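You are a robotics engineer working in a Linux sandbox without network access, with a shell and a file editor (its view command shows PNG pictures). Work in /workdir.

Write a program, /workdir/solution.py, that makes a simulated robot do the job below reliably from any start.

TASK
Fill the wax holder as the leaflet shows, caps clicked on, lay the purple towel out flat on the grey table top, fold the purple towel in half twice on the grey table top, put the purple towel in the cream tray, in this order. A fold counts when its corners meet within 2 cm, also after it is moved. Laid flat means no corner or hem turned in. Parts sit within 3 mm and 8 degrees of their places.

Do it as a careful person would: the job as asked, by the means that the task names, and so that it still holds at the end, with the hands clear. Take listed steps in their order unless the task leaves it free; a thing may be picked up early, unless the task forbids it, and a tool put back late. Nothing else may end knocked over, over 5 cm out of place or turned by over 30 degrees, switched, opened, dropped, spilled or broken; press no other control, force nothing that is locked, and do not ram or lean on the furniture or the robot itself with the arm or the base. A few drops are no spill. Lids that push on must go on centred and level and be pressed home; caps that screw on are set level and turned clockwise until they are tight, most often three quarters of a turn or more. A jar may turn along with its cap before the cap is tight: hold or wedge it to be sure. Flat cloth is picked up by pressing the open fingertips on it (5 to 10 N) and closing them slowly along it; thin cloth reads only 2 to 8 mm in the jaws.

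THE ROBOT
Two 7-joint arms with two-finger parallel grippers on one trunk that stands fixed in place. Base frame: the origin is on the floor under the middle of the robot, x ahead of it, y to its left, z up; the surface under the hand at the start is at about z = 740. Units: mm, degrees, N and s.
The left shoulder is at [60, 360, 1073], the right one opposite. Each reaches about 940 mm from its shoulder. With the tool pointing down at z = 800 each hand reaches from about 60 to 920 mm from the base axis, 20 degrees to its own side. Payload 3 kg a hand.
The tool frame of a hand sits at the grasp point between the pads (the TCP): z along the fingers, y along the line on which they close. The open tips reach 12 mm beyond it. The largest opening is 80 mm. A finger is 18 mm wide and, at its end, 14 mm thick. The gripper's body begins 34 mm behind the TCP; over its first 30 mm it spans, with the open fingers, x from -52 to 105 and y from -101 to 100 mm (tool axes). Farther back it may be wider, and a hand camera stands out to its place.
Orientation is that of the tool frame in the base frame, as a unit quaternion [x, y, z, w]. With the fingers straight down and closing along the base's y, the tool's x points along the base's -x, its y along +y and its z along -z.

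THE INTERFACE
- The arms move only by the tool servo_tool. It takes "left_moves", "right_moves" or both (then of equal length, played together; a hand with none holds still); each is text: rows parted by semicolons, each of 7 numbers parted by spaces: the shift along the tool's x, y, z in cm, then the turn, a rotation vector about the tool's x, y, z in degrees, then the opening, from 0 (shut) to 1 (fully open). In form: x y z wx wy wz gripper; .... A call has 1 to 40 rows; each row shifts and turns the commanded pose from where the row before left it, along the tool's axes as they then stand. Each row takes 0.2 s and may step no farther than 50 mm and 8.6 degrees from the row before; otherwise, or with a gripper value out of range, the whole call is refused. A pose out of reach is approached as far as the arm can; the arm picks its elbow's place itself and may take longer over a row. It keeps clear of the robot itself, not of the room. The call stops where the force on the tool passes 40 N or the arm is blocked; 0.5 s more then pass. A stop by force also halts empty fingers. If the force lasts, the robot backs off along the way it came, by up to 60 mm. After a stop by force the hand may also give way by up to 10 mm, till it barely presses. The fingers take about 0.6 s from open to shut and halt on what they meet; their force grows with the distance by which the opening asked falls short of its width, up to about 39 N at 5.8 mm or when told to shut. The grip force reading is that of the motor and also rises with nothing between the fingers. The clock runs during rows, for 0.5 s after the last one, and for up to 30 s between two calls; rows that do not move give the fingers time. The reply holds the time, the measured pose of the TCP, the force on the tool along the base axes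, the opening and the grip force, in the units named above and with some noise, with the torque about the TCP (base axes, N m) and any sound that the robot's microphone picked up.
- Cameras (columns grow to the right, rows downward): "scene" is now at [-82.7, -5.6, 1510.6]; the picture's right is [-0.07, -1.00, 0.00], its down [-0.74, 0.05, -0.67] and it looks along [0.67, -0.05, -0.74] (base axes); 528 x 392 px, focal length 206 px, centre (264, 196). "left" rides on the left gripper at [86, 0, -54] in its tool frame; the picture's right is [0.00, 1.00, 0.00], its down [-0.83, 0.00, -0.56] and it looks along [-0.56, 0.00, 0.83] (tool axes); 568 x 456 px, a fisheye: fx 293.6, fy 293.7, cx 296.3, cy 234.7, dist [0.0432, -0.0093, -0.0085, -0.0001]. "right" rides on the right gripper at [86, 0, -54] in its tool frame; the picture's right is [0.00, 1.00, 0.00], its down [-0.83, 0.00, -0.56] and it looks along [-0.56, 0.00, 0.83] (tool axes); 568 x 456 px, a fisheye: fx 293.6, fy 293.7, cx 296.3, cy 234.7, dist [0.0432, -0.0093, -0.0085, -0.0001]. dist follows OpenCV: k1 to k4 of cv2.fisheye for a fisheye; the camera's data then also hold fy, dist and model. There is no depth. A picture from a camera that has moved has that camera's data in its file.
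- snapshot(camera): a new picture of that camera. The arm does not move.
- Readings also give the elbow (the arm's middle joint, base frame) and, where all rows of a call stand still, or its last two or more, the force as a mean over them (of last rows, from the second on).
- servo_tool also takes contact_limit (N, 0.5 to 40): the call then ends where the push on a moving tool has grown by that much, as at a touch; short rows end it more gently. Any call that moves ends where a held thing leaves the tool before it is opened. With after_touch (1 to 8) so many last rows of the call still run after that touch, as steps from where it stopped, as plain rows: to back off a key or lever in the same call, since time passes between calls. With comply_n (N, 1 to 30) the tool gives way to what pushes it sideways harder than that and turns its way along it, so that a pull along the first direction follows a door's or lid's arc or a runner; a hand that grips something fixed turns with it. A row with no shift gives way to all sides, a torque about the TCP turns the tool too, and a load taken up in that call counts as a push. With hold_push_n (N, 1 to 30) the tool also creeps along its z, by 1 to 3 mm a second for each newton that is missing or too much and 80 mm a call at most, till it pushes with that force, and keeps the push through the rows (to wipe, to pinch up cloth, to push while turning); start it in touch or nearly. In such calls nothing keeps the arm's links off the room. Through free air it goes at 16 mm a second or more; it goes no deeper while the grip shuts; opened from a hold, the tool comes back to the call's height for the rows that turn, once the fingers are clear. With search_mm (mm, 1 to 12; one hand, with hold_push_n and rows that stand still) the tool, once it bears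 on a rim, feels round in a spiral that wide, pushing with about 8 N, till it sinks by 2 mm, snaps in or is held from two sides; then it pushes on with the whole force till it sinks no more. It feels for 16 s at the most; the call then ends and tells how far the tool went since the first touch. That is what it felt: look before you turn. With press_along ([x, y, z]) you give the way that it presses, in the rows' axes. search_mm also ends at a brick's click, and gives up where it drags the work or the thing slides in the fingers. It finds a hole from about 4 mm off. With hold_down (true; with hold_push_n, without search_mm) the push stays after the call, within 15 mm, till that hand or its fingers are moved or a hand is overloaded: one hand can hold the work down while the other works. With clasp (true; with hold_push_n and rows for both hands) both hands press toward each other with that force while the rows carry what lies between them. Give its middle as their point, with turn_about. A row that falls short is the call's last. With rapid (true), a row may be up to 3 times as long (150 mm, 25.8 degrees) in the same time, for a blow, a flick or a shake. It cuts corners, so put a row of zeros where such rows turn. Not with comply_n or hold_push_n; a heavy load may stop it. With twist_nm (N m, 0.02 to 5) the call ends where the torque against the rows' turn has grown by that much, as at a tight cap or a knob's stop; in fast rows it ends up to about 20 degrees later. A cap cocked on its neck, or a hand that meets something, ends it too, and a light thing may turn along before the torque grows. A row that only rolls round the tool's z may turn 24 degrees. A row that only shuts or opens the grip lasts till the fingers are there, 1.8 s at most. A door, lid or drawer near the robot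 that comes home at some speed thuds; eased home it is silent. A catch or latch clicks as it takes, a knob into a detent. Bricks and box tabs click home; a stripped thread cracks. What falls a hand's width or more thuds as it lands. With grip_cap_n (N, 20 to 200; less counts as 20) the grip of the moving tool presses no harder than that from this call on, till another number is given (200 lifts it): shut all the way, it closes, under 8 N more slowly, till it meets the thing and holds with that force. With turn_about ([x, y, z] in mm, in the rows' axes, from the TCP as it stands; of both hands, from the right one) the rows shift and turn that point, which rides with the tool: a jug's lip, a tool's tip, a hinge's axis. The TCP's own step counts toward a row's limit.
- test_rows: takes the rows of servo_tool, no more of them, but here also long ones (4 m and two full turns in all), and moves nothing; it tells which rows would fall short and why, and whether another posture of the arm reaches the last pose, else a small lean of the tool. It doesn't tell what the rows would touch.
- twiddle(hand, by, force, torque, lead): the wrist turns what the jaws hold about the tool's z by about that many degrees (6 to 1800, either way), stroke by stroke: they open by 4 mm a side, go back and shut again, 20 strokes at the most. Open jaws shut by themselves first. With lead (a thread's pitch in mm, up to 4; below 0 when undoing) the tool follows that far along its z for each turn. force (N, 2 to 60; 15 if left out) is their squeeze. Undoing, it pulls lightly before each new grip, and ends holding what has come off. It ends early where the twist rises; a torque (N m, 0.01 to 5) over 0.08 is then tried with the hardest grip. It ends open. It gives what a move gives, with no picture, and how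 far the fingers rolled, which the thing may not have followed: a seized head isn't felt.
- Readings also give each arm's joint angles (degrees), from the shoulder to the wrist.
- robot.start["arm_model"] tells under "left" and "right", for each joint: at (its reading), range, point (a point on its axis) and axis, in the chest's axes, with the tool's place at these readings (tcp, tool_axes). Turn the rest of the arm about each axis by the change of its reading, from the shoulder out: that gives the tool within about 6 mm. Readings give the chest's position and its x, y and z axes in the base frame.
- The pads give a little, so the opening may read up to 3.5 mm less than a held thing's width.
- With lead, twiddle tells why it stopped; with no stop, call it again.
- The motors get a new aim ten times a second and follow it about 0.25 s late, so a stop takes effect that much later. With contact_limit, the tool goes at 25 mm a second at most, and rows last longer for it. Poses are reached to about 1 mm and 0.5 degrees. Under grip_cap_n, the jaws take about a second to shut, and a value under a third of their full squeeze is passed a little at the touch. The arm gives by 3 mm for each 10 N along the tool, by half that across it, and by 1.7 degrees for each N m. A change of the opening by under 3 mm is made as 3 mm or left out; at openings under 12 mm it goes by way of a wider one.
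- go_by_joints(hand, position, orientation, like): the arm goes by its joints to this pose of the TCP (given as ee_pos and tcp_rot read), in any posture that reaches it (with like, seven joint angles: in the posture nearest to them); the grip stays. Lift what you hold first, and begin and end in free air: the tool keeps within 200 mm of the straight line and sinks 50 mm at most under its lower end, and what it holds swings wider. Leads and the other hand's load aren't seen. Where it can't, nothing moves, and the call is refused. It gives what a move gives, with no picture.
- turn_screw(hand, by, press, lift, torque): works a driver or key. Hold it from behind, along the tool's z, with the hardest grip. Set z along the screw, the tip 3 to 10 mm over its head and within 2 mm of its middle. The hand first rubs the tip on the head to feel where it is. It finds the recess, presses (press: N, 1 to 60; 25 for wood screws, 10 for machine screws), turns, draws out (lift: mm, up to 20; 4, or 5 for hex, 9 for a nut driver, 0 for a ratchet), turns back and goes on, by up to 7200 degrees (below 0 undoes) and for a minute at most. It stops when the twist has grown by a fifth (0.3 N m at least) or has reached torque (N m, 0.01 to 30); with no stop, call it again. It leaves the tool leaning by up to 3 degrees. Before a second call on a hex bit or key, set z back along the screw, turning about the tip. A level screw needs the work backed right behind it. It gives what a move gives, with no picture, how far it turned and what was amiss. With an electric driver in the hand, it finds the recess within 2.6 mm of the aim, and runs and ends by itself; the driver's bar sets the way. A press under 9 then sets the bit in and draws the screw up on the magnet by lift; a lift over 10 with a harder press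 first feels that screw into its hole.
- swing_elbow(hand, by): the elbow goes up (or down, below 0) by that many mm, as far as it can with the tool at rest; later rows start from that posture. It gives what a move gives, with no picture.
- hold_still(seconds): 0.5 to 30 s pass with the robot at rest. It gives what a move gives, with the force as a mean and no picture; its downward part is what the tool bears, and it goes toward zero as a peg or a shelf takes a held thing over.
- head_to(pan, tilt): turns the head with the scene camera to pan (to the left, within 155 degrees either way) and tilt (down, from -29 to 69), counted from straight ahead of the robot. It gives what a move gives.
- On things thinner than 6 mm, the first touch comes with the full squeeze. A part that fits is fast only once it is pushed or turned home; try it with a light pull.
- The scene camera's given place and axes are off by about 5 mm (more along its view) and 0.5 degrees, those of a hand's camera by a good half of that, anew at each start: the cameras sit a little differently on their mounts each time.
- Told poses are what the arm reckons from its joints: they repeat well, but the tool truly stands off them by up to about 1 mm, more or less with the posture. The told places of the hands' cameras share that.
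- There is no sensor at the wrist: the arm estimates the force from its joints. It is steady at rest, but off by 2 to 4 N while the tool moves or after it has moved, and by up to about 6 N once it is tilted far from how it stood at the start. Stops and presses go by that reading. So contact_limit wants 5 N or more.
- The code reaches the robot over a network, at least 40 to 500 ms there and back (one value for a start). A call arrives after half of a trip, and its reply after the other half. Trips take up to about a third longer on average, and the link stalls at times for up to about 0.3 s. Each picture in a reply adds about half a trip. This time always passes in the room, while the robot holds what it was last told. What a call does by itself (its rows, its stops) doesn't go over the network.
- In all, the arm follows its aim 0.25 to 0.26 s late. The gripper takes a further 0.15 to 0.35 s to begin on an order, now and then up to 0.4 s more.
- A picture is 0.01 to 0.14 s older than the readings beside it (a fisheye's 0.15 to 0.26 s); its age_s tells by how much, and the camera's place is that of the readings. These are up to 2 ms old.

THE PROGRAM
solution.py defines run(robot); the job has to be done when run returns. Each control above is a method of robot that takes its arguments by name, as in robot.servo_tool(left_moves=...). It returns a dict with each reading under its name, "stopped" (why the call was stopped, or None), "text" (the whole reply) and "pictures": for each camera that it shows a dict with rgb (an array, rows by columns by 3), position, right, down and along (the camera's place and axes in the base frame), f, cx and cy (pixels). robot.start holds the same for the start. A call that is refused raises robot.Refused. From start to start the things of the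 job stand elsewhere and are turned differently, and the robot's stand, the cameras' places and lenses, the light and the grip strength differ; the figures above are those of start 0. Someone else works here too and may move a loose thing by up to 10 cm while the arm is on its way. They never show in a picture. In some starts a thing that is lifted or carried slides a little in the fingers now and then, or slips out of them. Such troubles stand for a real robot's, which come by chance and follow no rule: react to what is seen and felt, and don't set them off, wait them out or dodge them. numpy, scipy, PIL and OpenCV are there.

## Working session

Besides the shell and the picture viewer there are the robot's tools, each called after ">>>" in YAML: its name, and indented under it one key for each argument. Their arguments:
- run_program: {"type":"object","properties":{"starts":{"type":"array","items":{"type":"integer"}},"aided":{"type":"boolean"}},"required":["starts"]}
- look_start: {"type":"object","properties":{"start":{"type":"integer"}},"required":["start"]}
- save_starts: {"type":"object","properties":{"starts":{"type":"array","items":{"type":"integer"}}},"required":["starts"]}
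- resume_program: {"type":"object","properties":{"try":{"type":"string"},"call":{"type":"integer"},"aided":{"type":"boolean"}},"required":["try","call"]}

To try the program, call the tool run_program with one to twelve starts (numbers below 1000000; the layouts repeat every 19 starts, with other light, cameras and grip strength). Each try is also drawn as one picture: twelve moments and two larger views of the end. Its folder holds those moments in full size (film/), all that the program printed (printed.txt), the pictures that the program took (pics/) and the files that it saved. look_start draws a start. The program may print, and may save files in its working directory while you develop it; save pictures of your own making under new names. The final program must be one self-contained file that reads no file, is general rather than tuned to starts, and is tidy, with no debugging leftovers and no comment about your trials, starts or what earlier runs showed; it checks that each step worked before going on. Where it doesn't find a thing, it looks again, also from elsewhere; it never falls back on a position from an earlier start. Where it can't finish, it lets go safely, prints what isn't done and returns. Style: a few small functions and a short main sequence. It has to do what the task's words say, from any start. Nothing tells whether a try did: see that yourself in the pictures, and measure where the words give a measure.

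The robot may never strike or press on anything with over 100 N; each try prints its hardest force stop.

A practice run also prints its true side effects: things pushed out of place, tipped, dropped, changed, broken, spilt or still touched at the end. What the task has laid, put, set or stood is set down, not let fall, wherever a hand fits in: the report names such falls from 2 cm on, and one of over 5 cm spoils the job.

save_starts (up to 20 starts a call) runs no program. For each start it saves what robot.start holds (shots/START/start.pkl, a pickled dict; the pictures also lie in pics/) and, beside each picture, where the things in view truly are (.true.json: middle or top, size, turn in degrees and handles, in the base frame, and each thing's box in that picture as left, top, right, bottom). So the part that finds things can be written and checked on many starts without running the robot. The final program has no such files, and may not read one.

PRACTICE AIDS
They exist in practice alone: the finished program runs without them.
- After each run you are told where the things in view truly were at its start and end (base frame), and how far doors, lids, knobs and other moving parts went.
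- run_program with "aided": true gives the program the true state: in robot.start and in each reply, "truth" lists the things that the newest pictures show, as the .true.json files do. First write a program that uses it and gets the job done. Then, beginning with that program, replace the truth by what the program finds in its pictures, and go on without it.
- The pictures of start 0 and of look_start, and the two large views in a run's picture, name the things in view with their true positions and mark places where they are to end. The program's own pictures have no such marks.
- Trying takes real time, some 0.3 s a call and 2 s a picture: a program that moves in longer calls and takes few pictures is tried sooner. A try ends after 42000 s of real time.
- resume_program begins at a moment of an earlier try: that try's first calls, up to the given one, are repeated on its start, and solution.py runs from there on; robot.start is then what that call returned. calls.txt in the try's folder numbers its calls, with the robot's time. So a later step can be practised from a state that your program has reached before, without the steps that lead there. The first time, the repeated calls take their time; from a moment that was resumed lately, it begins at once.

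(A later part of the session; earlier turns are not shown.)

```bash
cd /workdir && cat src/d_plan.py src/e_holder.py
```

```text
# ---------------------------------------------------------------- planning

Grip = namedtuple("Grip", "cost tool width side")


def corners_of(boxes):
    return np.array([corner for low, high in boxes for corner in product(*zip(low, high))])


def gap(boxes, points):
    """The least distance from the boxes to the points."""
    points = points[(points ** 2).sum(1) < 260 ** 2]
    outside = np.maximum(boxes[:, None, 0] - points, points - boxes[:, None, 1]).clip(0)
    return np.sqrt((outside ** 2).sum(-1).min(initial=1e4))


def ranked(options):
    return sorted((option for option in options if np.isfinite(option[0])), key=lambda option: option[0])


def strain(hand, tool):
    """How awkward a pose of the tool is for the arm; infinite where it is out of reach."""
    axis, offset = tool.rot.apply(UP), tool.pos - SHOULDER[hand]
    out = unit(offset * [1, 1, 0])
    wrist = offset - 207 * axis - 88 * unit(np.cross(axis, np.cross(UP, out)))
    roll = lean_and_yaw(hand, *tool)[1] - heading(out) + 45 * SIDE[hand]
    cramped = max(0, 250 - wrist @ out)
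    if cramped > 80 or np.linalg.norm(wrist) > 716 or abs(roll) > 158:
        return np.inf
    stretched = max(0, np.linalg.norm(wrist) - 680)
    return stretched + cramped / 2 + max(0, abs(roll) + cramped - 120) / 2 + abs(roll) / 50


@lru_cache
def ways_to_hold(kind):
    """Grips in a part's own frame, from its top and, for a cap, from its open end too."""
    found = []
    for side, height, tilt in product((0,) if kind.round else (0, 90), kind.grips, range(-180, 180, 5)):
        if abs(tilt) <= 65 or kind.hollow and abs(tilt) >= 120:
            outline = [solid for solid in kind.solids if solid.foot < height - 8][-1].outline
            width = np.ptp(outline[:, int(side == 0)])
            tool = Pose((height if abs(tilt) < 90 else kind.height - height) * UP, facing(side, tilt))
            skin = tool.inv().apply(kind.skin)
            if gap(BODY, skin) > 2.5 and gap(fingers(width + 2), skin) > 0.3:
                found.append(Grip(abs(wrap(tilt, 180)) + 1.5 * (height - kind.grips[0]), tool, width, side))
    return found


class Space:
    """The room that a hand has among obstacles, which are given as points."""

    def __init__(self, hand, obstacles):
        self.hand, self.obstacles = hand, obstacles

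    def cost(self, tool, opening):
        """The cost of a pose of the hand; infinite where it can't be there."""
        cost = strain(self.hand, tool)
        if np.isinf(cost) or tool.apply(corners_of(fingers(opening)))[:, 2].min() < TABLE + 1:
            return np.inf
        room = min(tool.apply(corners_of(BODY))[:, 2].min() - TABLE,
                   gap(np.concatenate([BODY, fingers(opening)]), tool.inv().apply(self.obstacles)))
        return np.inf if room < 3 else cost + 60 * np.exp(-room / 8)

    def grips(self, kind, pose):
        """For each way to hold a part, the easiest pose of the tool that takes it where it is."""
        turned = [pose * standing(0, 0, spin, 0) for spin in kind.spins]
        if kind.round and pose.tilt() > 45 and pose.tilt() < 135:
            turned = [one for one in turned if abs(one.rot.apply([0, 1, 0])[2]) < 0.05]
        for grip in ways_to_hold(kind):
            options = []
            for tool in (one * grip.tool for one in turned):
                if tool.tilt() < 119 or abs(tool.rot.apply([0, 1, 0])[2]) > 0.05:
                    continue
                lift = max(0, TABLE + 2.5 - tool.apply(corners_of(fingers(grip.width)))[:, 2].min(),
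                           TABLE + 5 - tool.apply(corners_of(BODY))[:, 2].min())
                if lift < (5 if pose.tilt() < 45 else 9):
                    cost = grip.cost + self.cost(tool.raised(lift), grip.width + 14) + 2 * lift
                    options.append(grip._replace(cost=cost, tool=tool.raised(lift)))
            yield from ranked(options)[:1]

    def seatings(self, kind, held, width, seat):
        """Poses of the tool that put a held part on its seat, the easiest first."""
        tools = [seat * standing(0, 0, spin, 0) * held.inv() for spin in kind.spins]
        return ranked((self.cost(tool, width + 8), tool) for tool in tools if tool.tilt() > 110)

    def set_downs(self, kind, held, width, spots):
        """Poses of the tool that stand a held part on the table, or lay it down if it is held upside down."""
        rest = kind.rests[int(held.tilt() < 90)]
        turns = [rest.rot * about("z", spin) * held.rot.inv() for spin in kind.spins]
        level = min(turns, key=lambda rot: 3 * abs(rot.apply([0, 1, 0])[2]) + rot.apply(UP)[2])
        if abs(level.apply([0, 1, 0])[2]) > 0.15:
            return []
        tilt = np.degrees(np.arctan2(-level.apply([1, 0, 0])[2], -level.apply(UP)[2]))
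        depth, _, height = np.ptp((facing(0, tilt) * held.rot).apply(kind.skin), axis=0)
        settles = 0.6 * heading([height, depth]) * kind.hollow  # from this lean a cap drops level by itself
        options = []
        for spot, yaw, lean in product(spots, range(0, 360, 45), {0, settles / 2, settles}):
            tool = Pose(0 * UP, facing(yaw, tilt - lean * np.sign(tilt)))
            points = (tool * held).apply(kind.skin)
            tool = Pose(at(spot - points.mean(0)[:2], TABLE - points[:, 2].min()), tool.rot)
            options.append((self.cost(tool, width + 20) + lean + abs(tilt) / 2, tool))
        return ranked(options)

    def eased(self, tool):
        """The pose shifted toward or away from the shoulder, to where the arm turns the hand freely."""
        out = (tool.pos - SHOULDER[self.hand]) * [1, 1, 0]
        reach = np.linalg.norm(out)
        return Pose(tool.pos + out * (np.clip(reach, 400, 620) / reach - 1), tool.rot)

    def route(self, start, end, load=None):
        """Ways from one pose to another: up, across above all parts and clear of the obstacles, and down.

        The load is given as points in the tool frame; it is allowed to hang lower than it was gripped.
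        """
        boxes = np.array([*BODY, *fingers(80)] + ([] if load is None else [[load.min(0), load.max(0)]]))
        stops = [start, self.eased(start), self.eased(end), end]
        poses = path(self.hand, Way(*start), [Way(*stop) for stop in stops], 25, 12)
        hang = min(pose.rot.apply(corners_of(boxes))[:, 2].min() for pose in poses) - 25 * (load is not None)
        for height in np.arange(max(ABOVE_PARTS - hang, start.pos[2], end.pos[2]), 1250, 15):
            frames = (Pose(at(pose.pos, height), pose.rot) for pose in poses)
            if all(gap(boxes, frame.inv().apply(self.obstacles)) > 10 for frame in frames):
                break
        return [Way(at(stop.pos, height), stop.rot) for stop in stops] + [Way(*end)]


# ---------------------------------------------------------------- the table

# Where the hands look over the table from: x, y, yaw and tilt.
STATIONS = [(540, 330, 0, -15), (720, 380, 0, -10), (680, 200, -90, -15), (700, 300, -170, -20),
            (560, 520, -90, -15), (500, 120, -30, -15), (640, -20, -30, -10), (800, 150, -20, 0)]
Hold = namedtuple("Hold", "hand part pose width side first_seen")


class Part:
    def __init__(self, kind, seat):
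        self.kind, self.seat = kind, standing(seat[0], seat[1], 0, seat[2])
        self.pose, self.placed, self.snapped = None, False, not kind.hollow


class Bench:
    """What is known of the things on the table, and the one hand that works among them at a time."""

    def __init__(self, rig):
        self.rig, self.hand = rig, "right"
        self.parts = [Part(*step) for step in STEPS]
        self.corner = self.holder = self.leaflet = self.tray = self.hold = None
        self.cloth = np.zeros((0, 3))

    def tool(self):
        return self.rig.tool(self.hand)

    def load(self):
        """The kind and the pose in the tool frame of what the working hand holds, as a list."""
        return [(self.hold.part.kind, self.hold.pose)] if self.hold and self.hold.hand == self.hand else []

    def things(self, without=()):
        found = [(HOLDER, self.holder), (LEAFLET, self.leaflet), (TRAY, self.tray)]
        for part in self.parts:
            pose = self.holder * part.seat if part.placed else part.pose
            found.append((part.kind, None if part in without else pose))
        return [(kind, pose) for kind, pose in found if pose is not None and kind not in without]

    def in_view(self, without=()):
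        """The things that may hide something in a picture, the held part too."""
        return self.things(without) + [(kind, self.tool() * pose) for kind, pose in self.load()]

    def space(self, without=(), hand=None):
        points = [pose.apply(kind.skin) for kind, pose in self.things(without)]
        return Space(hand or self.hand, np.concatenate([self.cloth, *points]))

    def filled_holder(self):
        return Kind("holder", HOLDER.solids + [solid.shifted(part.seat.pos) for part in self.parts if part.placed
                                               for solid in part.kind.solids])

    def base_of(self, part):
        """The part that a cap goes on."""
        return next((other for other in self.parts[:self.parts.index(part)]
                     if np.allclose(other.seat.pos[:2], part.seat.pos[:2])), None)

    def route_to(self, end):
        return self.space().route(self.tool(), end, *[pose.apply(kind.skin) for kind, pose in self.load()])

    def move(self, ways, **limits):
        arrived = self.rig.move({self.hand: ways}, **{"step": 30, **limits})
        if self.load() and self.rig.width(self.hand) < 5:
            self.hold = None
            self.rig.wait(3)
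            raise Surprise("the part slipped out")
        return arrived

    def follow(self, ways, **limits):
        if not self.move(ways, **limits):
            raise Surprise("the hand did not arrive")

    def rise(self):
        self.move([Way(self.tool().pos + 30 * UP)], step=8)
        self.move([Way(at(self.tool().pos, max(self.tool().pos[2], ABOVE_PARTS + 25)))])

    def park(self):
        self.move(self.route_to(Pose(np.array([480.0, 520 * SIDE[self.hand], HIGH]), facing()))[:-1], step=45)
        if not self.load():
            self.rig.unwind(self.hand)

    def use(self, hand):
        """Give the table to one hand; the other waits at its side."""
        if hand != self.hand:
            self.park()
            self.hand = hand
        if self.rig.wound(hand) and not self.load():
            self.park()

    def look_from(self, tool):
        """A picture from a pose, or from above it where there is no room."""
        ways = self.route_to(tool)[:None if self.space().cost(tool, 80) < 25 else -1]
        self.move([ways[0], ways[1]._replace(opening=None if self.load() else 80), *ways[2:]], step=45)
        return self.rig.look(self.hand)

    def views_from(self, stations, height=HIGH):
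        return [self.look_from(Pose(at(place, height), facing(yaw, tilt))) for *place, yaw, tilt in stations]


def calibrated(views, holder, things=(), slack=ON_TABLE):
    """Learn how a camera sits on its hand from its views of the holder; return the holder's pose."""
    for _ in range(3):
        holder, score, _ = fit(views, HOLDER, holder, things, slack, calibrate=True)
    if score > 0.5:
        return holder
    views[0].mount[:] = 0


def calibrate_right(bench):
    for height in (950, 1000, HIGH):
        bench.use("right")
        out = (bench.holder.pos - SHOULDER["right"]) * [1, 1, 0]
        short = max(150, np.linalg.norm(out) - 700)
        x, y, _ = bench.holder.pos - short * unit(out)
        tilt = heading([height - 720, short + 86]) - 48
        views = bench.views_from([(x, y, heading(out) + turn, tilt) for turn in (-55, 0, 55)], height)
        if calibrated(views, bench.holder, bench.things([HOLDER]), np.zeros(6)):
            return
        survey(bench)
    raise Failed("the right hand's camera does not show the holder")


def find_tray(bench):
    """Find the tray by its light floor."""
    bench.use("right")
    x, views = max(bench.corner[0] + 230, 440), []
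    for y in (-380, -260, -500):
        views += bench.views_from([(x, y, 0, -25), (x - 40, y + 50, 90, -25)])
        light = evidence(views, "white", 4) * (room_on_table(bench.corner, bench.things([TRAY])) > 24)
        outline = largest_patch(light > 0.35 * ndimage.uniform_filter(light, 25).max(), GRID)
        middle, sides, yaw = cv2.minAreaRect(outline.astype(np.float32))
        if np.allclose(sorted(sides), [215, 255], atol=28):
            bench.tray = standing(*middle, wrap(yaw + 90 * (sides[0] < sides[1]), 180))
            return
    raise Failed("the tray can't be found")


def survey(bench, calibrate=False):
    """Find the holder and all things round it afresh, from more places if one of them is missing."""
    bench.use("left")
    for stations in (STATIONS[:4], STATIONS, STATIONS[3:]):
        views = bench.views_from(stations)
        missing = find_fixtures(bench, views)
        if calibrate and not missing:
            x, y = max(bench.holder.pos[0], 420), bench.holder.pos[1]
            near = bench.views_from([(x, y, -120, -10), (x, y, -10, -10)], ABOVE_PARTS + 15)
            bench.holder = calibrated(views + near, bench.holder)
        missing = missing or ("holder" if bench.holder is None else find_parts(bench, views))
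        if not missing:
            return
    raise Failed("the %s can't be found" % missing)


def find_fixtures(bench, views):
    """Find the table's edge, the towel, the leaflet and the holder; name what is missing."""
    if bench.corner is None:
        bench.corner = table_corner(views)
    bench.cloth = np.concatenate([
        np.insert(GRID[::3, ::3][evidence(views, "purple", height)[::3, ::3] > 0.6], 2, TABLE + height, axis=1)
        for height in LEVELS[:4]])
    leaflet, holder = search(views, LEAFLET, bench.corner, count=5), search(views, bench.filled_holder(), bench.corner)
    if leaflet.score > 0.25:
        bench.leaflet = leaflet.pose
    if holder.score > 0.35:
        bench.holder = holder.pose
    return "holder" if holder.score <= 0.35 else "leaflet" if bench.leaflet is None else None


def find_parts(bench, views):
    """Find the loose parts, the tall ones first; name one that is missing."""
    loose = [part for part in bench.parts if not part.placed and not (bench.hold and bench.hold.part is part)]
    for part in loose:
        part.pose = None
    for part in sorted(loose[::-1], key=lambda part: -part.kind.height):
        found = search(views, part.kind, bench.corner, bench.things())
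        if found.score > (0.55 if part.kind.hollow else 0.4):
            part.pose = found.pose
    if loose and loose[0].pose is None and not bench.hold:
        loose[0].placed = on_its_seat(bench, loose[0], views)
    return next((part.kind.name for part in loose if part.pose is None and not part.placed), None)


def on_its_seat(bench, part, views):
    """Whether the views show the part where it belongs."""
    seat, kind = bench.holder * part.seat, part.kind.in_shade
    found = fit(views, kind, seat, bench.things([part]), slack=[1, 1, 2, 1, 1, 1])
    off = (seat.inv() * found.pose).apply(kind.middle) - kind.middle
    return found.score > 0.3 and np.linalg.norm(off) < 4


# ---------------------------------------------------------------- the holder

def free_spots(bench, part, hand):
    """A few roomy places on the table within easy reach of the left hand and of the given one."""
    room = room_on_table(bench.corner, bench.things([part]))
    room = np.minimum(room, cKDTree(np.r_[bench.cloth[:, :2], [[0, 0]]]).query(GRID)[0])
    awkward = sum(abs(np.linalg.norm(GRID - SHOULDER[one][:2], axis=2) - 560).clip(130) for one in ("left", hand))
    worth = room.clip(max=120) + room / 100 - awkward / 3
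    peaks = np.argwhere((worth == ndimage.maximum_filter(worth, 15)) & (room > 45))
    return [GRID[tuple(peak)] for peak in sorted(peaks, key=lambda peak: -worth[tuple(peak)])[:3]]


def best_hand(bench, part):
    """The hand that reaches a part's seat most easily, and at what cost."""
    options = []
    for hand, extra in (("left", 0), ("right", 45)):
        space, seat = bench.space([part, bench.base_of(part)], hand), bench.holder * part.seat
        for grip in ways_to_hold(part.kind):
            if not grip.side and grip.cost + extra < min(options, default=[150])[0]:
                seatings = space.seatings(part.kind, grip.tool.inv(), grip.width, seat)
                options += [(grip.cost + cost + extra, hand) for cost, _ in seatings[:1]]
    return min(options, default=(np.inf, "left"))


def placings(bench, part, held, width, side, spots, detour):
    """Where the tool can leave a held part: on its seat or, dearer, on the table for a better grip."""
    seats = [] if side else bench.space([part, bench.base_of(part)]).seatings(
        part.kind, held, width, bench.holder * part.seat)
    tables = bench.space([part]).set_downs(part.kind, held, width, spots)
    return [(cost, tool, True) for cost, tool in seats[:3]] + [(cost + detour, tool, False) for cost, tool in tables[:2]]


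def choose_grip(bench, part):
    """The easiest grip with which an arm can also go on to put the part down."""
    least, seater = best_hand(bench, part)
    if np.isinf(least):
        raise Failed("the place of the %s can't be reached" % part.kind.name)
    spots = free_spots(bench, part, seater)[:1 if part.pose.tilt() < 45 else 3]
    for hand in sorted(SIDE, key=lambda hand: hand != seater):
        grips, plans = ranked(bench.space([part], hand).grips(part.kind, part.pose)), []
        if grips:
            bench.use(hand)
        for grip in grips:
            options = placings(bench, part, grip.tool.inv() * part.pose, grip.width, grip.side, spots, least + 110)
            plans += [(grip.cost + cost, grip, tool) for cost, tool, _ in options]
        for _, grip, tool in ranked(plans)[:40]:
            load = (grip.tool.inv() * part.pose).apply(part.kind.skin)
            if bench.rig.can(hand, bench.route_to(grip.tool) + bench.space([part]).route(grip.tool, tool, load)):
                return grip
    raise Failed("the %s can't be reached" % part.kind.name)


def held_pose(view, kind, pose):
    """A gripped part's pose in the tool frame, as the hand's camera sees it."""
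    found = fit([view], kind.in_shade, view.tool * pose, slack=[0.5, 0.5, 0.5, 0, 0, 0], reaches=(6, 3, 2))
    return view.tool.inv() * found.pose


def slide_of(view, kind, pose):
    """How far a gripped part has slid from a pose, down or along the fingers, in the tool frame."""
    start = view.tool * pose
    fits = [fit([view], kind.in_shade, frame * nudge([0, 0, by, 0, 0, 0]) * frame.inv() * start,
                slack=[0.1, 0.1, 1, 0, 0, 0], frame=frame, reaches=(4, 2))
            for frame in (Pose(start.pos, DOWN), view.tool) for by in range(0, 31, 3)]
    best = max(fits, key=lambda found: found.score)
    slide = view.tool.rot.inv().apply(best.pose.pos - start.pos)
    return slide * (best.score > fits[0].score + 0.1 or np.linalg.norm(fits[0].pose.pos - best.pose.pos) < 2)


def pick_up(bench, part):
    grip = choose_grip(bench, part)
    rig, hand, kind = bench.rig, bench.hand, part.kind
    top = part.pose.apply(kind.skin)[:, 2].max()
    ways = bench.route_to(grip.tool.raised(top + 30 - grip.tool.pos[2]))
    bench.follow([ways[0], ways[1]._replace(opening=grip.width + 14), *ways[2:]])
    turnable = not kind.round or 45 < part.pose.tilt() < 135
    found = fit([rig.look(hand)], kind, part.pose, bench.things([part]), slack=[5, 5, 0, 0, 0, 5 * turnable])
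    if found.score < 0.3 or np.linalg.norm(found.pose.pos - part.pose.pos) > 8:
        raise Surprise("the %s is not where it was" % kind.name)
    aim = found.pose * part.pose.inv() * grip.tool
    bench.follow([Way(at(aim.pos, rig.pos(hand)[2]), aim.rot), Way(aim.pos)], contact_limit=8)
    rig.stay([hand], 0)
    if abs(rig.width(hand) - grip.width) > 4:
        rig.stay([hand], grip.width + 14)
        raise Surprise("the %s is not in the jaws" % kind.name)
    view = rig.look(hand)
    off = aim.inv() * view.tool
    held = (aim * nudge(np.r_[off.pos, off.rot.as_rotvec(degrees=True)] * [1, 0, 1, 0, 1, 0])).inv() * found.pose
    bench.hold = Hold(hand, part, held, grip.width, grip.side, held_pose(view, kind, held))
    part.pose = None


def note_sliding(bench, view):
    hold = bench.hold
    slide = slide_of(view, hold.part.kind, hold.first_seen)
    if np.linalg.norm(slide) > 2:
        shift = Pose(slide, Rotation.identity())
        bench.hold = hold._replace(pose=shift * hold.pose, first_seen=shift * hold.first_seen)


def let_go(bench, room):
    bench.rig.stay([bench.hand], bench.hold.width + room)
    bench.hold = None
    bench.rise()


def set_on_table(bench, tool):
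    bench.follow(bench.route_to(tool.raised(25)))
    bench.move([Way(*tool.raised(-5))], step=3, contact_limit=6)
    let_go(bench, 20)


def seen_seat(bench, part, view):
    """Where the part is to go, from a close view of the holder and, for a cap, of the part below it."""
    found = fit([view], HOLDER, bench.holder, bench.in_view([HOLDER]), slack=[5, 5, 0, 0, 0, 3])
    if found.score < 0.4 or np.linalg.norm(found.pose.pos - bench.holder.pos) > 10:
        raise Surprise("the holder is not where it was")
    bench.holder, base = found.pose, bench.base_of(part)
    if not base:
        return bench.holder * part.seat
    below = fit([view], base.kind, bench.holder * base.seat, bench.in_view([base]),
                slack=[0.3, 0.3, 0, 0, 0, 0.5], reaches=(4, 2))
    return below.pose * base.seat.inv() * part.seat


def aim_at(seat, hold, tool):
    """The pose of the tool, turned as little as may be, that puts the held part on the seat."""
    spin = heading((seat.inv() * tool * hold.pose).rot.apply([1, 0, 0]))
    return seat * standing(0, 0, spin if hold.part.kind.round else spin - wrap(spin, 180), 0) * hold.pose.inv()


def lower_in(bench, part, tool):
    """Lower the held part onto its seat, trying a little aside where it meets a rim."""
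    rig, base = bench.rig, bench.base_of(part)
    rim = (base.seat.pos[2] + base.kind.height if base else HOLDER.height) - part.seat.pos[2]
    for aside in ((0, 0), (0, 0), (1.6, 0), (-1.6, 0), (0, 1.6), (0, -1.6), (3.2, 0), (-3.2, 0)):
        bench.follow([Way(*tool.raised(rim + 6))], step=15)
        tool = aim_at(seen_seat(bench, part, rig.look(bench.hand)), bench.hold, tool)
        aim = Pose(tool.pos + about("z", heading(tool.rot.apply([1, 0, 0]))).apply([*aside, 0]), tool.rot)
        bench.follow([Way(*aim.raised(rim + 4))])
        bench.move([Way(*aim.raised(-2))], step=3, contact_limit=9)
        if bench.tool().pos[2] < tool.pos[2] + (rim - 4 if base else 8):
            return
        bench.move([Way(at(bench.tool().pos, tool.pos[2] + rim + 35))], step=10)
        note_sliding(bench, rig.look(bench.hand))
        tool = aim_at(bench.holder * part.seat, bench.hold, tool)
    raise Surprise("the %s does not go in" % part.kind.name)


def press(bench, force):
    """Press straight down; tell whether a cap snapped home."""
    snapped = bench.rig.heard("snap")
    bench.rig.stay([bench.hand], rows=8, hold_push_n=force, press_along=bench.tool().rot.inv().apply(-UP).tolist())
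    return snapped or bench.rig.heard("snap")


def put_down(bench):
    """Put the held part on its seat or, where this grip does not allow that, on the table."""
    hand, part, held, width, side, _ = bench.hold
    bench.use(hand)
    least, seater = best_hand(bench, part)
    options = ranked(placings(bench, part, held, width, side, free_spots(bench, part, seater), min(least, 150) + 110))
    tool, seated = next(((tool, seated) for _, tool, seated in options if bench.rig.can(hand, bench.route_to(tool))),
                        (None, False))
    if tool is None:
        raise Failed("there is no place for the %s" % part.kind.name)
    bench.follow(bench.route_to(tool)[:-1])
    view = bench.rig.look(hand)
    note_sliding(bench, view)
    if not seated:
        set_on_table(bench, (tool * held * bench.hold.pose.inv()))
        return survey(bench)
    lower_in(bench, part, aim_at(seen_seat(bench, part, view), bench.hold, tool))
    part.snapped = part.snapped or press(bench, 26)
    let_go(bench, 8)
    part.placed = on_its_seat(bench, part, [bench.rig.look(hand)]) or not part.snapped
    if not part.placed:
        raise Surprise("the %s does not sit right" % part.kind.name)


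def press_cap_home(bench, part):
    """Press a cap that sits loose with the shut fingertips, till it snaps or is felt to be home."""
    bench.use(best_hand(bench, part)[1])
    seat = bench.holder * part.seat
    tips = Pose((part.kind.height + 12) * UP, facing())
    for _, tool in bench.space([part, bench.base_of(part)]).seatings(part.kind, tips.inv(), 0, seat)[:1]:
        ways = bench.route_to(tool.raised(30))
        bench.follow([ways[0], ways[1]._replace(opening=0), *ways[2:]])
        bench.move([Way(*tool.raised(-4))], step=3, contact_limit=6)
        part.snapped = press(bench, 30)
        bench.rise()
    part.placed = on_its_seat(bench, part, [bench.look_from(bench.tool())])
    if not part.placed:
        raise Surprise("the %s does not sit right" % part.kind.name)


def fill_holder(bench):
    for part in bench.parts:
        lost = False
        for _ in range(12):
            try:
                if lost:
                    lost = survey(bench)
                if not part.placed:
                    if not bench.hold:
                        pick_up(bench, part)
                    put_down(bench)
                if part.placed and not part.snapped:
                    press_cap_home(bench, part)
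            except Surprise as surprise:
                print("looking again:", surprise)
                lost = True
            if part.placed and part.snapped:
                break
        else:
            raise Failed("the %s is not in its place" % part.kind.name)
```

```bash
cd /workdir && cat src/f_sight.py src/f_towel.py src/f_wfold.py src/g_main.py
```

```text
# ---------------------------------------------------------------- seeing the towel

TOWEL_LENGTH, TOWEL_WIDTH = 409.0, 296.0
Tip = namedtuple("Tip", "doubt index point outward")


def towel_outline(views, middle, height):
    """The towel's outline at a height above the table, counter-clockwise, a point for each millimetre."""
    grid = middle + 1.5 * np.stack(np.mgrid[-260:260, -260:260], -1)
    cloth = np.full(grid.shape[:2], 2.0)
    for view in views:
        pixels, seen = view.level_plane(grid, height)
        cloth = np.where(seen, np.minimum(cloth, sample(view.likeness("purple"), pixels)), cloth)
    points = largest_patch(ndimage.binary_closing((cloth > 0.5) & (cloth < 2), iterations=2), grid)
    if len(points) < 100:
        raise Surprise("the towel is not in view")
    points = ndimage.gaussian_filter1d(points, 1.2, axis=0, mode="wrap")
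    points = points[::int(np.sign(cv2.contourArea(points.astype(np.float32), oriented=True)))]
    run = np.r_[0, np.cumsum(np.linalg.norm(np.diff(points, axis=0), axis=1))]
    return np.stack([np.interp(np.arange(run[-1] + 1), run, column) for column in points.T], 1)


def tip_at(outline, index):
    """Judge a point of an outline as a corner of the towel: two straight hems that meet about square."""
    hems = [np.take(outline, index + way * np.arange(6, 40), 0, mode="wrap") - outline[index] for way in (1, -1)]
    doubt, runs = 0, []
    for hem in hems:
        run = unit(hem[17:].mean(0) - hem[:17].mean(0))
        aside = hem @ [run[1], -run[0]]
        doubt, runs = doubt + 6 * aside.std() + 2 * abs(aside.mean()), runs + [run]
    angle = (heading(runs[1]) - heading(runs[0])) % 360
    return Tip(doubt + abs(angle - 86) / 2, index, outline[index], -unit(runs[0] + runs[1]))


def tips_of(outline):
    """The places where an outline may show a corner of the towel."""
    tips = [tip_at(outline, index) for index in range(len(outline))]
    doubts = np.array([tip.doubt for tip in tips])
    return [tips[i] for i in np.flatnonzero(doubts == ndimage.minimum_filter1d(doubts, 51, mode="wrap")) if doubts[i] < 50]


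def corners_in(outline):
    """The corners of an outline that is about a rectangle: near left, near right, far right, far left."""
    turn = about("z", wrap(cv2.minAreaRect(outline.astype(np.float32))[2], 90)).as_matrix()[:2, :2]
    return outline[(outline @ turn @ np.array([[-1, -1, 1, 1], [1, -1, -1, 1]])).argmax(0)]


def sides_of(corners):
    """The lengths of the near, right, far and left sides."""
    return np.linalg.norm(np.roll(corners, -1, 0) - corners, axis=1)


def ahead_of(corners):
    return unit(corners[2:].sum(0) - corners[:2].sum(0))


def lies_flat(outline):
    """Whether an outline is that of the whole towel, long side ahead, with no corner or hem turned in."""
    corners = corners_in(outline)
    whole = cv2.contourArea(outline.astype(np.float32)) > 0.955 * TOWEL_LENGTH * TOWEL_WIDTH
    square = all(tip_at(outline, np.linalg.norm(outline - corner, axis=1).argmin()).doubt < 25 for corner in corners)
    return whole and square and np.allclose(sides_of(corners), [TOWEL_WIDTH, TOWEL_LENGTH] * 2, atol=13)


# ---------------------------------------------------------------- handling the towel

AHEAD, ACROSS = np.eye(3)[:2]
PINCH_LEVEL = TABLE + 15
Corner = namedtuple("Corner", "hand tip hem")


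def leaning(hand, pos, rot, axis=ACROSS):
    """A pose of the tool, leant about a level axis as little as lets the arm reach it with ease."""
    poses = [(abs(angle), Pose(pos, Rotation.from_rotvec(angle * axis, degrees=True) * rot)) for angle in range(-55, 56, 5)]
    return min(poses, key=lambda pose: 1.5 * pose[0] + strain(hand, pose[1]))[1]


def lane_of(bench):
    """The right and left bounds of the free stretch of table between the tray and the holder."""
    return bench.tray.apply(TRAY.skin)[:, 1].max(), bench.holder.apply(HOLDER.skin)[:, 1].min()


def leaflet_foot(bench, y):
    """How far ahead the towel can lie at a place in the lane."""
    ends = bench.leaflet.apply(LEAFLET.solids[0].corners[[2, 1]])
    return np.interp([y - TOWEL_WIDTH / 2, y + TOWEL_WIDTH / 2], ends[:, 1], ends[:, 0]).min()


def towel_place(bench):
    """Where the middle of the flat towel's near hem is to lie."""
    right, left = lane_of(bench)
    y = min(max(0, right + 200), left - 215)
    return np.array([min(max(bench.corner[0] + 20, 265), leaflet_foot(bench, y) - TOWEL_LENGTH - 3), y])


def carry(bench, ways, **limits):
    """Move hands that hold the towel."""
    arrived = bench.rig.move(ways, **{"step": 18, **limits})
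    if not all(bench.rig.holds(hand) for hand in ways):
        raise Surprise("the towel slipped out")
    return arrived


def overlook(bench, height=4):
    """Find the towel's outline with both hands above it."""
    rig = bench.rig
    for _ in range(3):
        middle, ways = bench.towel, {}
        for hand, side in SIDE.items():
            above = at([np.clip(middle[0], 400, 720), middle[1] + 110 * side], 1000)
            ways[hand] = [Way(at(rig.pos(hand), max(rig.pos(hand)[2], 950))),
                          Way(*leaning(hand, above, facing(-90 * side, -10)), 80)]
        rig.move(ways)
        outline = towel_outline([rig.look(hand) for hand in SIDE], middle, height)
        bench.towel = (outline.min(0) + outline.max(0)) / 2
        if np.linalg.norm(bench.towel - middle) < 60:
            break
    return outline


def step_aside(bench, hand):
    bench.hand = hand
    bench.park()


def pinch(bench, tools, opening, push):
    """Press the open fingertips on the cloth and shut them along it; tell whether all hands hold it."""
    rig, hands = bench.rig, list(tools)
    if not rig.move({hand: [Way(*tool.raised(70), opening), Way(*tool.raised(30))] for hand, tool in tools.items()}):
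        raise Surprise("the hands did not arrive")
    rig.move({hand: [Way(*tool)] for hand, tool in tools.items()}, step=5, contact_limit=10)
    rig.stay(hands, rows=4, hold_push_n=push)
    rig.stay(hands, 0, hold_push_n=push)
    rig.move({hand: [Way(tool.pos + 22 * UP)] for hand, tool in tools.items()}, step=10)
    rig.stay(hands, 0)
    if all(rig.holds(hand) for hand in hands):
        return True
    release(bench, hands, opening)


def corner_pinch(tip, turn, tilt):
    """The pose of the tool at a corner, turned from its bisector toward one of the hems."""
    inward = heading(tip.outward) + 180
    return Pose(at(tip.point, PINCH_LEVEL) + about("z", inward + turn / 4).apply([29, 0, 0]), facing(inward + turn, tilt))


def corner_pinches(bench, hand, tip, hem):
    """Turns and tilts with which a hand can take a corner, the best first; hem is 1 or -1 for the hem to close across."""
    space, options = bench.space(hand=hand), []
    for turn, tilt in product((-60, -45, -30, 30, 45, 60), range(-20, 41, 10)):
        cost = space.cost(corner_pinch(tip, turn, tilt).raised(4), 60)
        options.append((cost + abs(tilt) + 2 * min(abs(turn + 45 * hem), 35), turn, tilt))
    return ranked(options)


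def choose_corners(bench, outline, luck):
    """The likeliest two corners of one hem, the far one first; failing that, one corner to draw the towel out by."""
    options, corners = [], {hand: [] for hand in SIDE}
    for tip in tips_of(outline):
        doubt = tip.doubt + luck()
        for hand, hem in product(SIDE, (1, -1)):
            for cost, _, _ in corner_pinches(bench, hand, tip, hem)[:1]:
                corners[hand].append((doubt + cost / 10, Corner(hand, tip, hem)))
                options.append((doubt + cost / 10 + 55, [Corner(hand, tip, hem)]))
    for (one, left), (other, right) in product(*corners.values()):
        length, span = left.hem * (right.tip.index - left.tip.index) % len(outline), left.tip.point - right.tip.point
        if left.hem != right.hem and np.linalg.norm(span) > 150 and abs(wrap(heading(span) - 90)) < 115:
            options.append((one + other + abs(length - 285) / 8 + 4 * right.hem, [left, right][::1 if span[0] > 0 else -1]))
    if not options:
        raise Failed("the towel can't be reached")
    return ranked(options)[0][1]


def take_corner(bench, hand, tip, hem):
    """Pinch a corner; where that fails, try again with the hand turned another way."""
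    rig, tried = bench.rig, []
    for _, turn, tilt in corner_pinches(bench, hand, tip, hem):
        tool, opening = corner_pinch(tip, turn, tilt), 52 + 6 * len(tried)
        ways = [Way(at(rig.pos(hand), 915)), Way(at(tool.pos, 915), tool.rot, opening), Way(at(tool.pos, 840))]
        if any(abs(turn - other) < 25 for other in tried) or not rig.can(hand, ways + [Way(*tool)]):
            continue
        if not rig.move({hand: ways}):
            raise Surprise("the hand did not arrive")
        tips = tips_of(towel_outline([rig.look(hand)], tip.point, 6))
        again = min(tips, key=lambda one: one.doubt + np.linalg.norm(one.point - tip.point) / 2, default=None)
        if again is None or np.linalg.norm(again.point - tip.point) > 45:
            break
        swing = wrap(heading(again.outward) - heading(tip.outward))
        if pinch(bench, {hand: corner_pinch(again, turn - swing + np.clip(swing, -15, 15), tilt)}, opening, 7):
            return
        tried.append(turn)
    raise Surprise("the towel's corner can't be taken")


def make_room(bench, hand, pivot):
    """Swing and lean a hand that holds a corner to its own side, about the corner that the other hand is to take."""
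    tool = bench.rig.tool(hand)
    hem = at(tool.pos[:2] - pivot, 0)
    for lean, swing in product((30, 20, 10), (15, 0)):
        turn = about("z", np.clip(wrap(90 * SIDE[hand] - heading(hem)), -swing, swing))
        aside = Pose(at(pivot, 805) + 0.93 * turn.apply(hem), about("x", -lean * SIDE[hand]) * turn * tool.rot)
        if np.isfinite(bench.space(hand=hand).cost(aside, 20)):
            return carry(bench, {hand: [Way(*aside)]})


def abreast(hands, x, y, z, span):
    """Ways that hold the towel's corners side by side, with the jaws across the hem."""
    return {hand: Way(*leaning(hand, np.array([x, y + SIDE[hand] * span / 2, z]), facing(-90 * SIDE[hand])))
            for hand in hands}


def in_step(stops):
    """Each hand's ways, from a list of stops for the hands together."""
    return {hand: [stop[hand] for stop in stops] for hand in stops[0]}


def hang_and_lay(bench, hands):
    """Lift the held corners till the towel hangs, stretch the hem between them and lay the towel toward the robot."""
    rig, (x, y) = bench.rig, towel_place(bench)
    hang, span = np.clip(x + 200, 500, 620), 190 * (len(hands) - 1)
    carry(bench, in_step([{hand: Way(at(rig.pos(hand), 900)) for hand in hands}, abreast(hands, hang, y, 1180, span)]))
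    if span:
        carry(bench, in_step([abreast(hands, hang, y, 1180, 290)]), step=2, contact_limit=5)
        span = rig.pos("left")[1] - rig.pos("right")[1] - 10
    course = [(440, 1180), (440, 1155), (300, 1050), (185, 950), (97, 850), (60, 795), (40, 768)]
    carry(bench, in_step([abreast(hands, x + ahead, y, z, span) for ahead, z in course]), step=15)
    release(bench, hands, 26, -AHEAD)
    bench.towel = np.array([x + TOWEL_LENGTH / 2, y])


def release(bench, hands, opening, onward=np.zeros(3)):
    """Open the jaws, the trailing finger at rest, and leave upward, brushing the hem onward."""
    rig = bench.rig
    stops = [(opening / 2, 0), (opening / 2, 0), (opening / 2, 0), (opening / 2, 12), (55, 20), (55, 85)]
    rig.move({hand: [Way(rig.pos(hand) + by * onward + lift * UP, None, opening) for by, lift in stops]
              for hand in hands}, step=20)


def lay_down(bench):
    """Lay down whatever the hands still hold of the towel."""
    for _ in SIDE:
        hands = [hand for hand in SIDE if bench.rig.holds(hand)]
        with looking_again():
            if len(hands) == 1:
                step_aside(bench, OTHER[hands[0]])
            if hands:
                hang_and_lay(bench, hands)


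def lay_flat(bench):
    """Lay the towel out, again if need be, till it is flat; return its outline."""
    dice = np.random.default_rng()
    for attempt in range(8):
        with looking_again():
            outline = overlook(bench)
            if lies_flat(outline):
                return outline
            corners = choose_corners(bench, outline, lambda: dice.normal(0, attempt))
            step_aside(bench, OTHER[corners[0].hand])
            take_corner(bench, *corners[0])
            for corner in corners[1:]:
                make_room(bench, OTHER[corner.hand], corner.tip.point)
                take_corner(bench, *corner)
        lay_down(bench)
    raise Failed("the towel does not lie flat")


# ---------------------------------------------------------------- folding

# How to fold: the pinch (from the hem, from the sides, opening, lean and push), the arc and where it ends.
# The first fold ends a little aside, since in the second the inner layer has the shorter way round.
Fold = namedtuple("Fold", "layers inside inset opening lean push rise end_height end_lean short aside size")
FIRST_FOLD = Fold(1, 15, 30, 50, 0, 7, 110, 772, 0, 36, -10, (300, 200))
SECOND_FOLD = Fold(2, 18, 28, 52, 6, 8, 85, 788, -15, 52, 4, (200, 140))
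LAYER = 5.0


def hem_poses(corners, ahead, offset, inset, z, lean):
    """The poses of both hands at the left and right corner of a hem; lean points the fingers ahead."""
    turn = about("z", heading(ahead))
    return {hand: Pose(at(corner, z) + turn.apply([offset[0], offset[1] - side * inset, 0]),
                       turn * about("y", -lean) * facing(-90 * side))
            for (hand, side), corner in zip(SIDE.items(), corners)}


def take_hem(bench, outline, how):
    """Pinch the near hem at both ends, with all of its layers; return the towel's corners and the hands' poses."""
    rig, z = bench.rig, PINCH_LEVEL + (how.opening / 2 + 14) * np.sin(np.radians(how.lean))
    for attempt in range(4):
        corners, opening = corners_in(outline), how.opening + 4 * attempt
        tools = hem_poses(corners[:2], ahead_of(corners), (how.inside, 0), how.inset, z, how.lean)
        rig.move({hand: [Way(at(tool.pos, 880), tool.rot, opening)] for hand, tool in tools.items()})
        again = corners_in(towel_outline([rig.look(hand) for hand in SIDE], bench.towel, how.layers * LAYER))
        if np.allclose(again[:2], corners[:2], atol=10) and pinch(bench, tools, opening, how.push):
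            return corners, tools
        outline = overlook(bench, how.layers * LAYER)
    raise Surprise("the towel's hem can't be taken")


def swing_over(bench, starts, far_corners, ahead, how, shares):
    """Carry the hem along a part of an arc that ends at the far corners."""
    ends = hem_poses(far_corners, ahead, (-how.short, how.aside), how.inset, how.end_height, how.end_lean)
    ways = {hand: [] for hand in SIDE}
    for hand, share in product(SIDE, shares):
        start, end = starts[hand], ends[hand]
        pos = start.pos + share * (end.pos - start.pos) + how.rise * np.sin(np.pi * share) * UP
        turn = Rotation.from_rotvec(share * (end.rot * start.rot.inv()).as_rotvec())
        ways[hand].append(Way(*leaning(hand, pos, turn * start.rot)))
    carry(bench, ways, step=20)


def is_folded(outline, how):
    """Whether an outline is no larger than a true fold leaves it, and about as full."""
    corners, size = corners_in(outline), np.array(how.size * 2)
    full = cv2.contourArea(outline.astype(np.float32)) > 0.88 * np.prod(how.size)
    return full and np.allclose(sides_of(corners), size, atol=16)


def fold(bench, outline, how):
    """Fold the near hem onto the far one; return the new outline."""
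    rig = bench.rig
    corners, tools = take_hem(bench, outline, how)
    ahead, (far, y) = ahead_of(corners), corners[2:].mean(0)
    back = max(30, far - min(745, leaflet_foot(bench, y) - 70)) * ahead
    starts = {hand: Pose(at(tool.pos[:2] - back, 776), tool.rot) for hand, tool in tools.items()}
    carry(bench, {hand: [Way(*start)] for hand, start in starts.items()})
    swing_over(bench, starts, corners[:1:-1] - back, ahead, how, np.arange(1, 6) / 8)
    seen = corners_in(towel_outline([rig.look(hand) for hand in SIDE], bench.towel, how.layers * LAYER))
    swing_over(bench, starts, seen[:1:-1], ahead, how, np.arange(6, 9) / 8)
    release(bench, list(SIDE), 20 + 8 * how.layers, at(ahead, 0))
    bench.towel = seen[2:].mean(0) - ahead * how.size[1] / 2
    outline = overlook(bench, 2 * how.layers * LAYER)
    if not is_folded(outline, how):
        raise Surprise("the fold's corners don't meet")
    return outline


def spin(bench, outline):
    """Press on the folded towel with the open right hand and turn it, its open edge to the left; return its outline."""
    rig, corners, (x, y) = bench.rig, corners_in(outline), towel_place(bench)
    start, yaw = at(corners.mean(0), PINCH_LEVEL + 7), heading(ahead_of(corners))
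    rig.move({"left": [Way(np.array([480, 330, 1000]))] * 2,
              "right": [Way(at(start, 900), facing(yaw), 80), Way(start + 20 * UP)]})
    rig.move({"right": [Way(start)]}, step=5, contact_limit=6)
    rig.stay(["right"], rows=4, hold_push_n=4)
    bench.towel = np.array([x + 170, max(y, lane_of(bench)[0] + 187)])
    end = at(bench.towel, rig.pos("right")[2])
    rig.move({"right": [Way(end), Way(end, facing(108)), Way(end, facing(95))]}, step=12, turn=6, hold_push_n=4)
    release(bench, ["right"], 80)
    outline = overlook(bench, 2 * LAYER)
    if not np.allclose(sides_of(corners_in(outline)), FIRST_FOLD.size[::-1] * 2, atol=25):
        raise Surprise("the folded towel did not turn")
    return outline


def in_tray(bench, outline):
    inside = bench.tray.inv().apply(np.insert(outline, 2, TABLE, axis=1))
    return TRAY.solids[0].depth(inside + 10 * UP).min() > -3


def put_in_tray(bench, outline):
    """Take the four layers at the open edge, next to the towel's corners, and lay them in the tray."""
    rig = bench.rig
    step_aside(bench, "left")
    find_tray(bench)
    for attempt in range(3):
        corners = corners_in(outline)
        turn, scoop = about("z", heading(ahead_of(corners))), about("x", -8) * facing()
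        tool = Pose(at(corners[3], PINCH_LEVEL + 6) + turn.apply([-45, -16 - 3 * attempt, 0]), turn * scoop)
        rig.move({"right": [Way(at(tool.pos, 900), tool.rot, 64)]})
        again = corners_in(towel_outline([rig.look("right")], bench.towel, 4 * LAYER))
        if np.allclose(again[3], corners[3], atol=12) and pinch(bench, {"right": tool}, 64, 10):
            break
        outline = overlook(bench, 4 * LAYER)
        step_aside(bench, "left")
    lift = [Way(at(tool.pos + turn.apply([0, -by, 0]), z)) for by, z in ((5, 800), (50, 900), (110, 990))]
    lay = [Way(*leaning("right", at(bench.tray.apply([by - 72, 20, 0]), z), bench.tray.rot * about("z", 90) * scoop))
           for by, z in ((160, 990), (150, 940), (90, 890), (35, 825), (0, 778))]
    carry(bench, {"right": lift + lay}, step=20, turn=6)
    release(bench, ["right"], 48)
    bench.towel = bench.tray.pos[:2]
    view = bench.look_from(Pose(at(bench.towel + [60, 0], 980), facing(0, -20)))
    if not in_tray(bench, towel_outline([view], bench.towel, 4 * LAYER)):
        raise Surprise("the towel is not in the tray")


def put_towel_away(bench):
    bench.towel = bench.cloth[:, :2].mean(0)
    bench.cloth = bench.cloth[:0]
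    for _ in range(3):
        with looking_again():
            outline = fold(bench, lay_flat(bench), FIRST_FOLD)
            outline = fold(bench, spin(bench, outline), SECOND_FOLD)
            return put_in_tray(bench, outline)
        lay_down(bench)
    raise Failed("the towel is not folded and in the tray")


# ---------------------------------------------------------------- the job

def leave(bench):
    """Put down what is still held and take both hands clear."""
    with looking_again():
        if bench.hold:
            bench.use(bench.hold.hand)
            for spot in free_spots(bench, bench.hold.part, bench.hand)[:1]:
                set_on_table(bench, Pose(at(spot, TABLE), bench.tool().rot))
        lay_down(bench)
        for hand in SIDE:
            step_aside(bench, hand)


def run(robot):
    bench = Bench(Rig(robot))
    to_do = ["fill the wax holder", "lay out and fold the towel and put it in the tray"]
    try:
        survey(bench, calibrate=True)
        calibrate_right(bench)
        find_tray(bench)
        fill_holder(bench)
        del to_do[0]
        put_towel_away(bench)
        print("done")
    except (Failed, Surprise) as trouble:
        print("%s; not done: %s" % (trouble, "; ".join(to_do)))
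    leave(bench)
```

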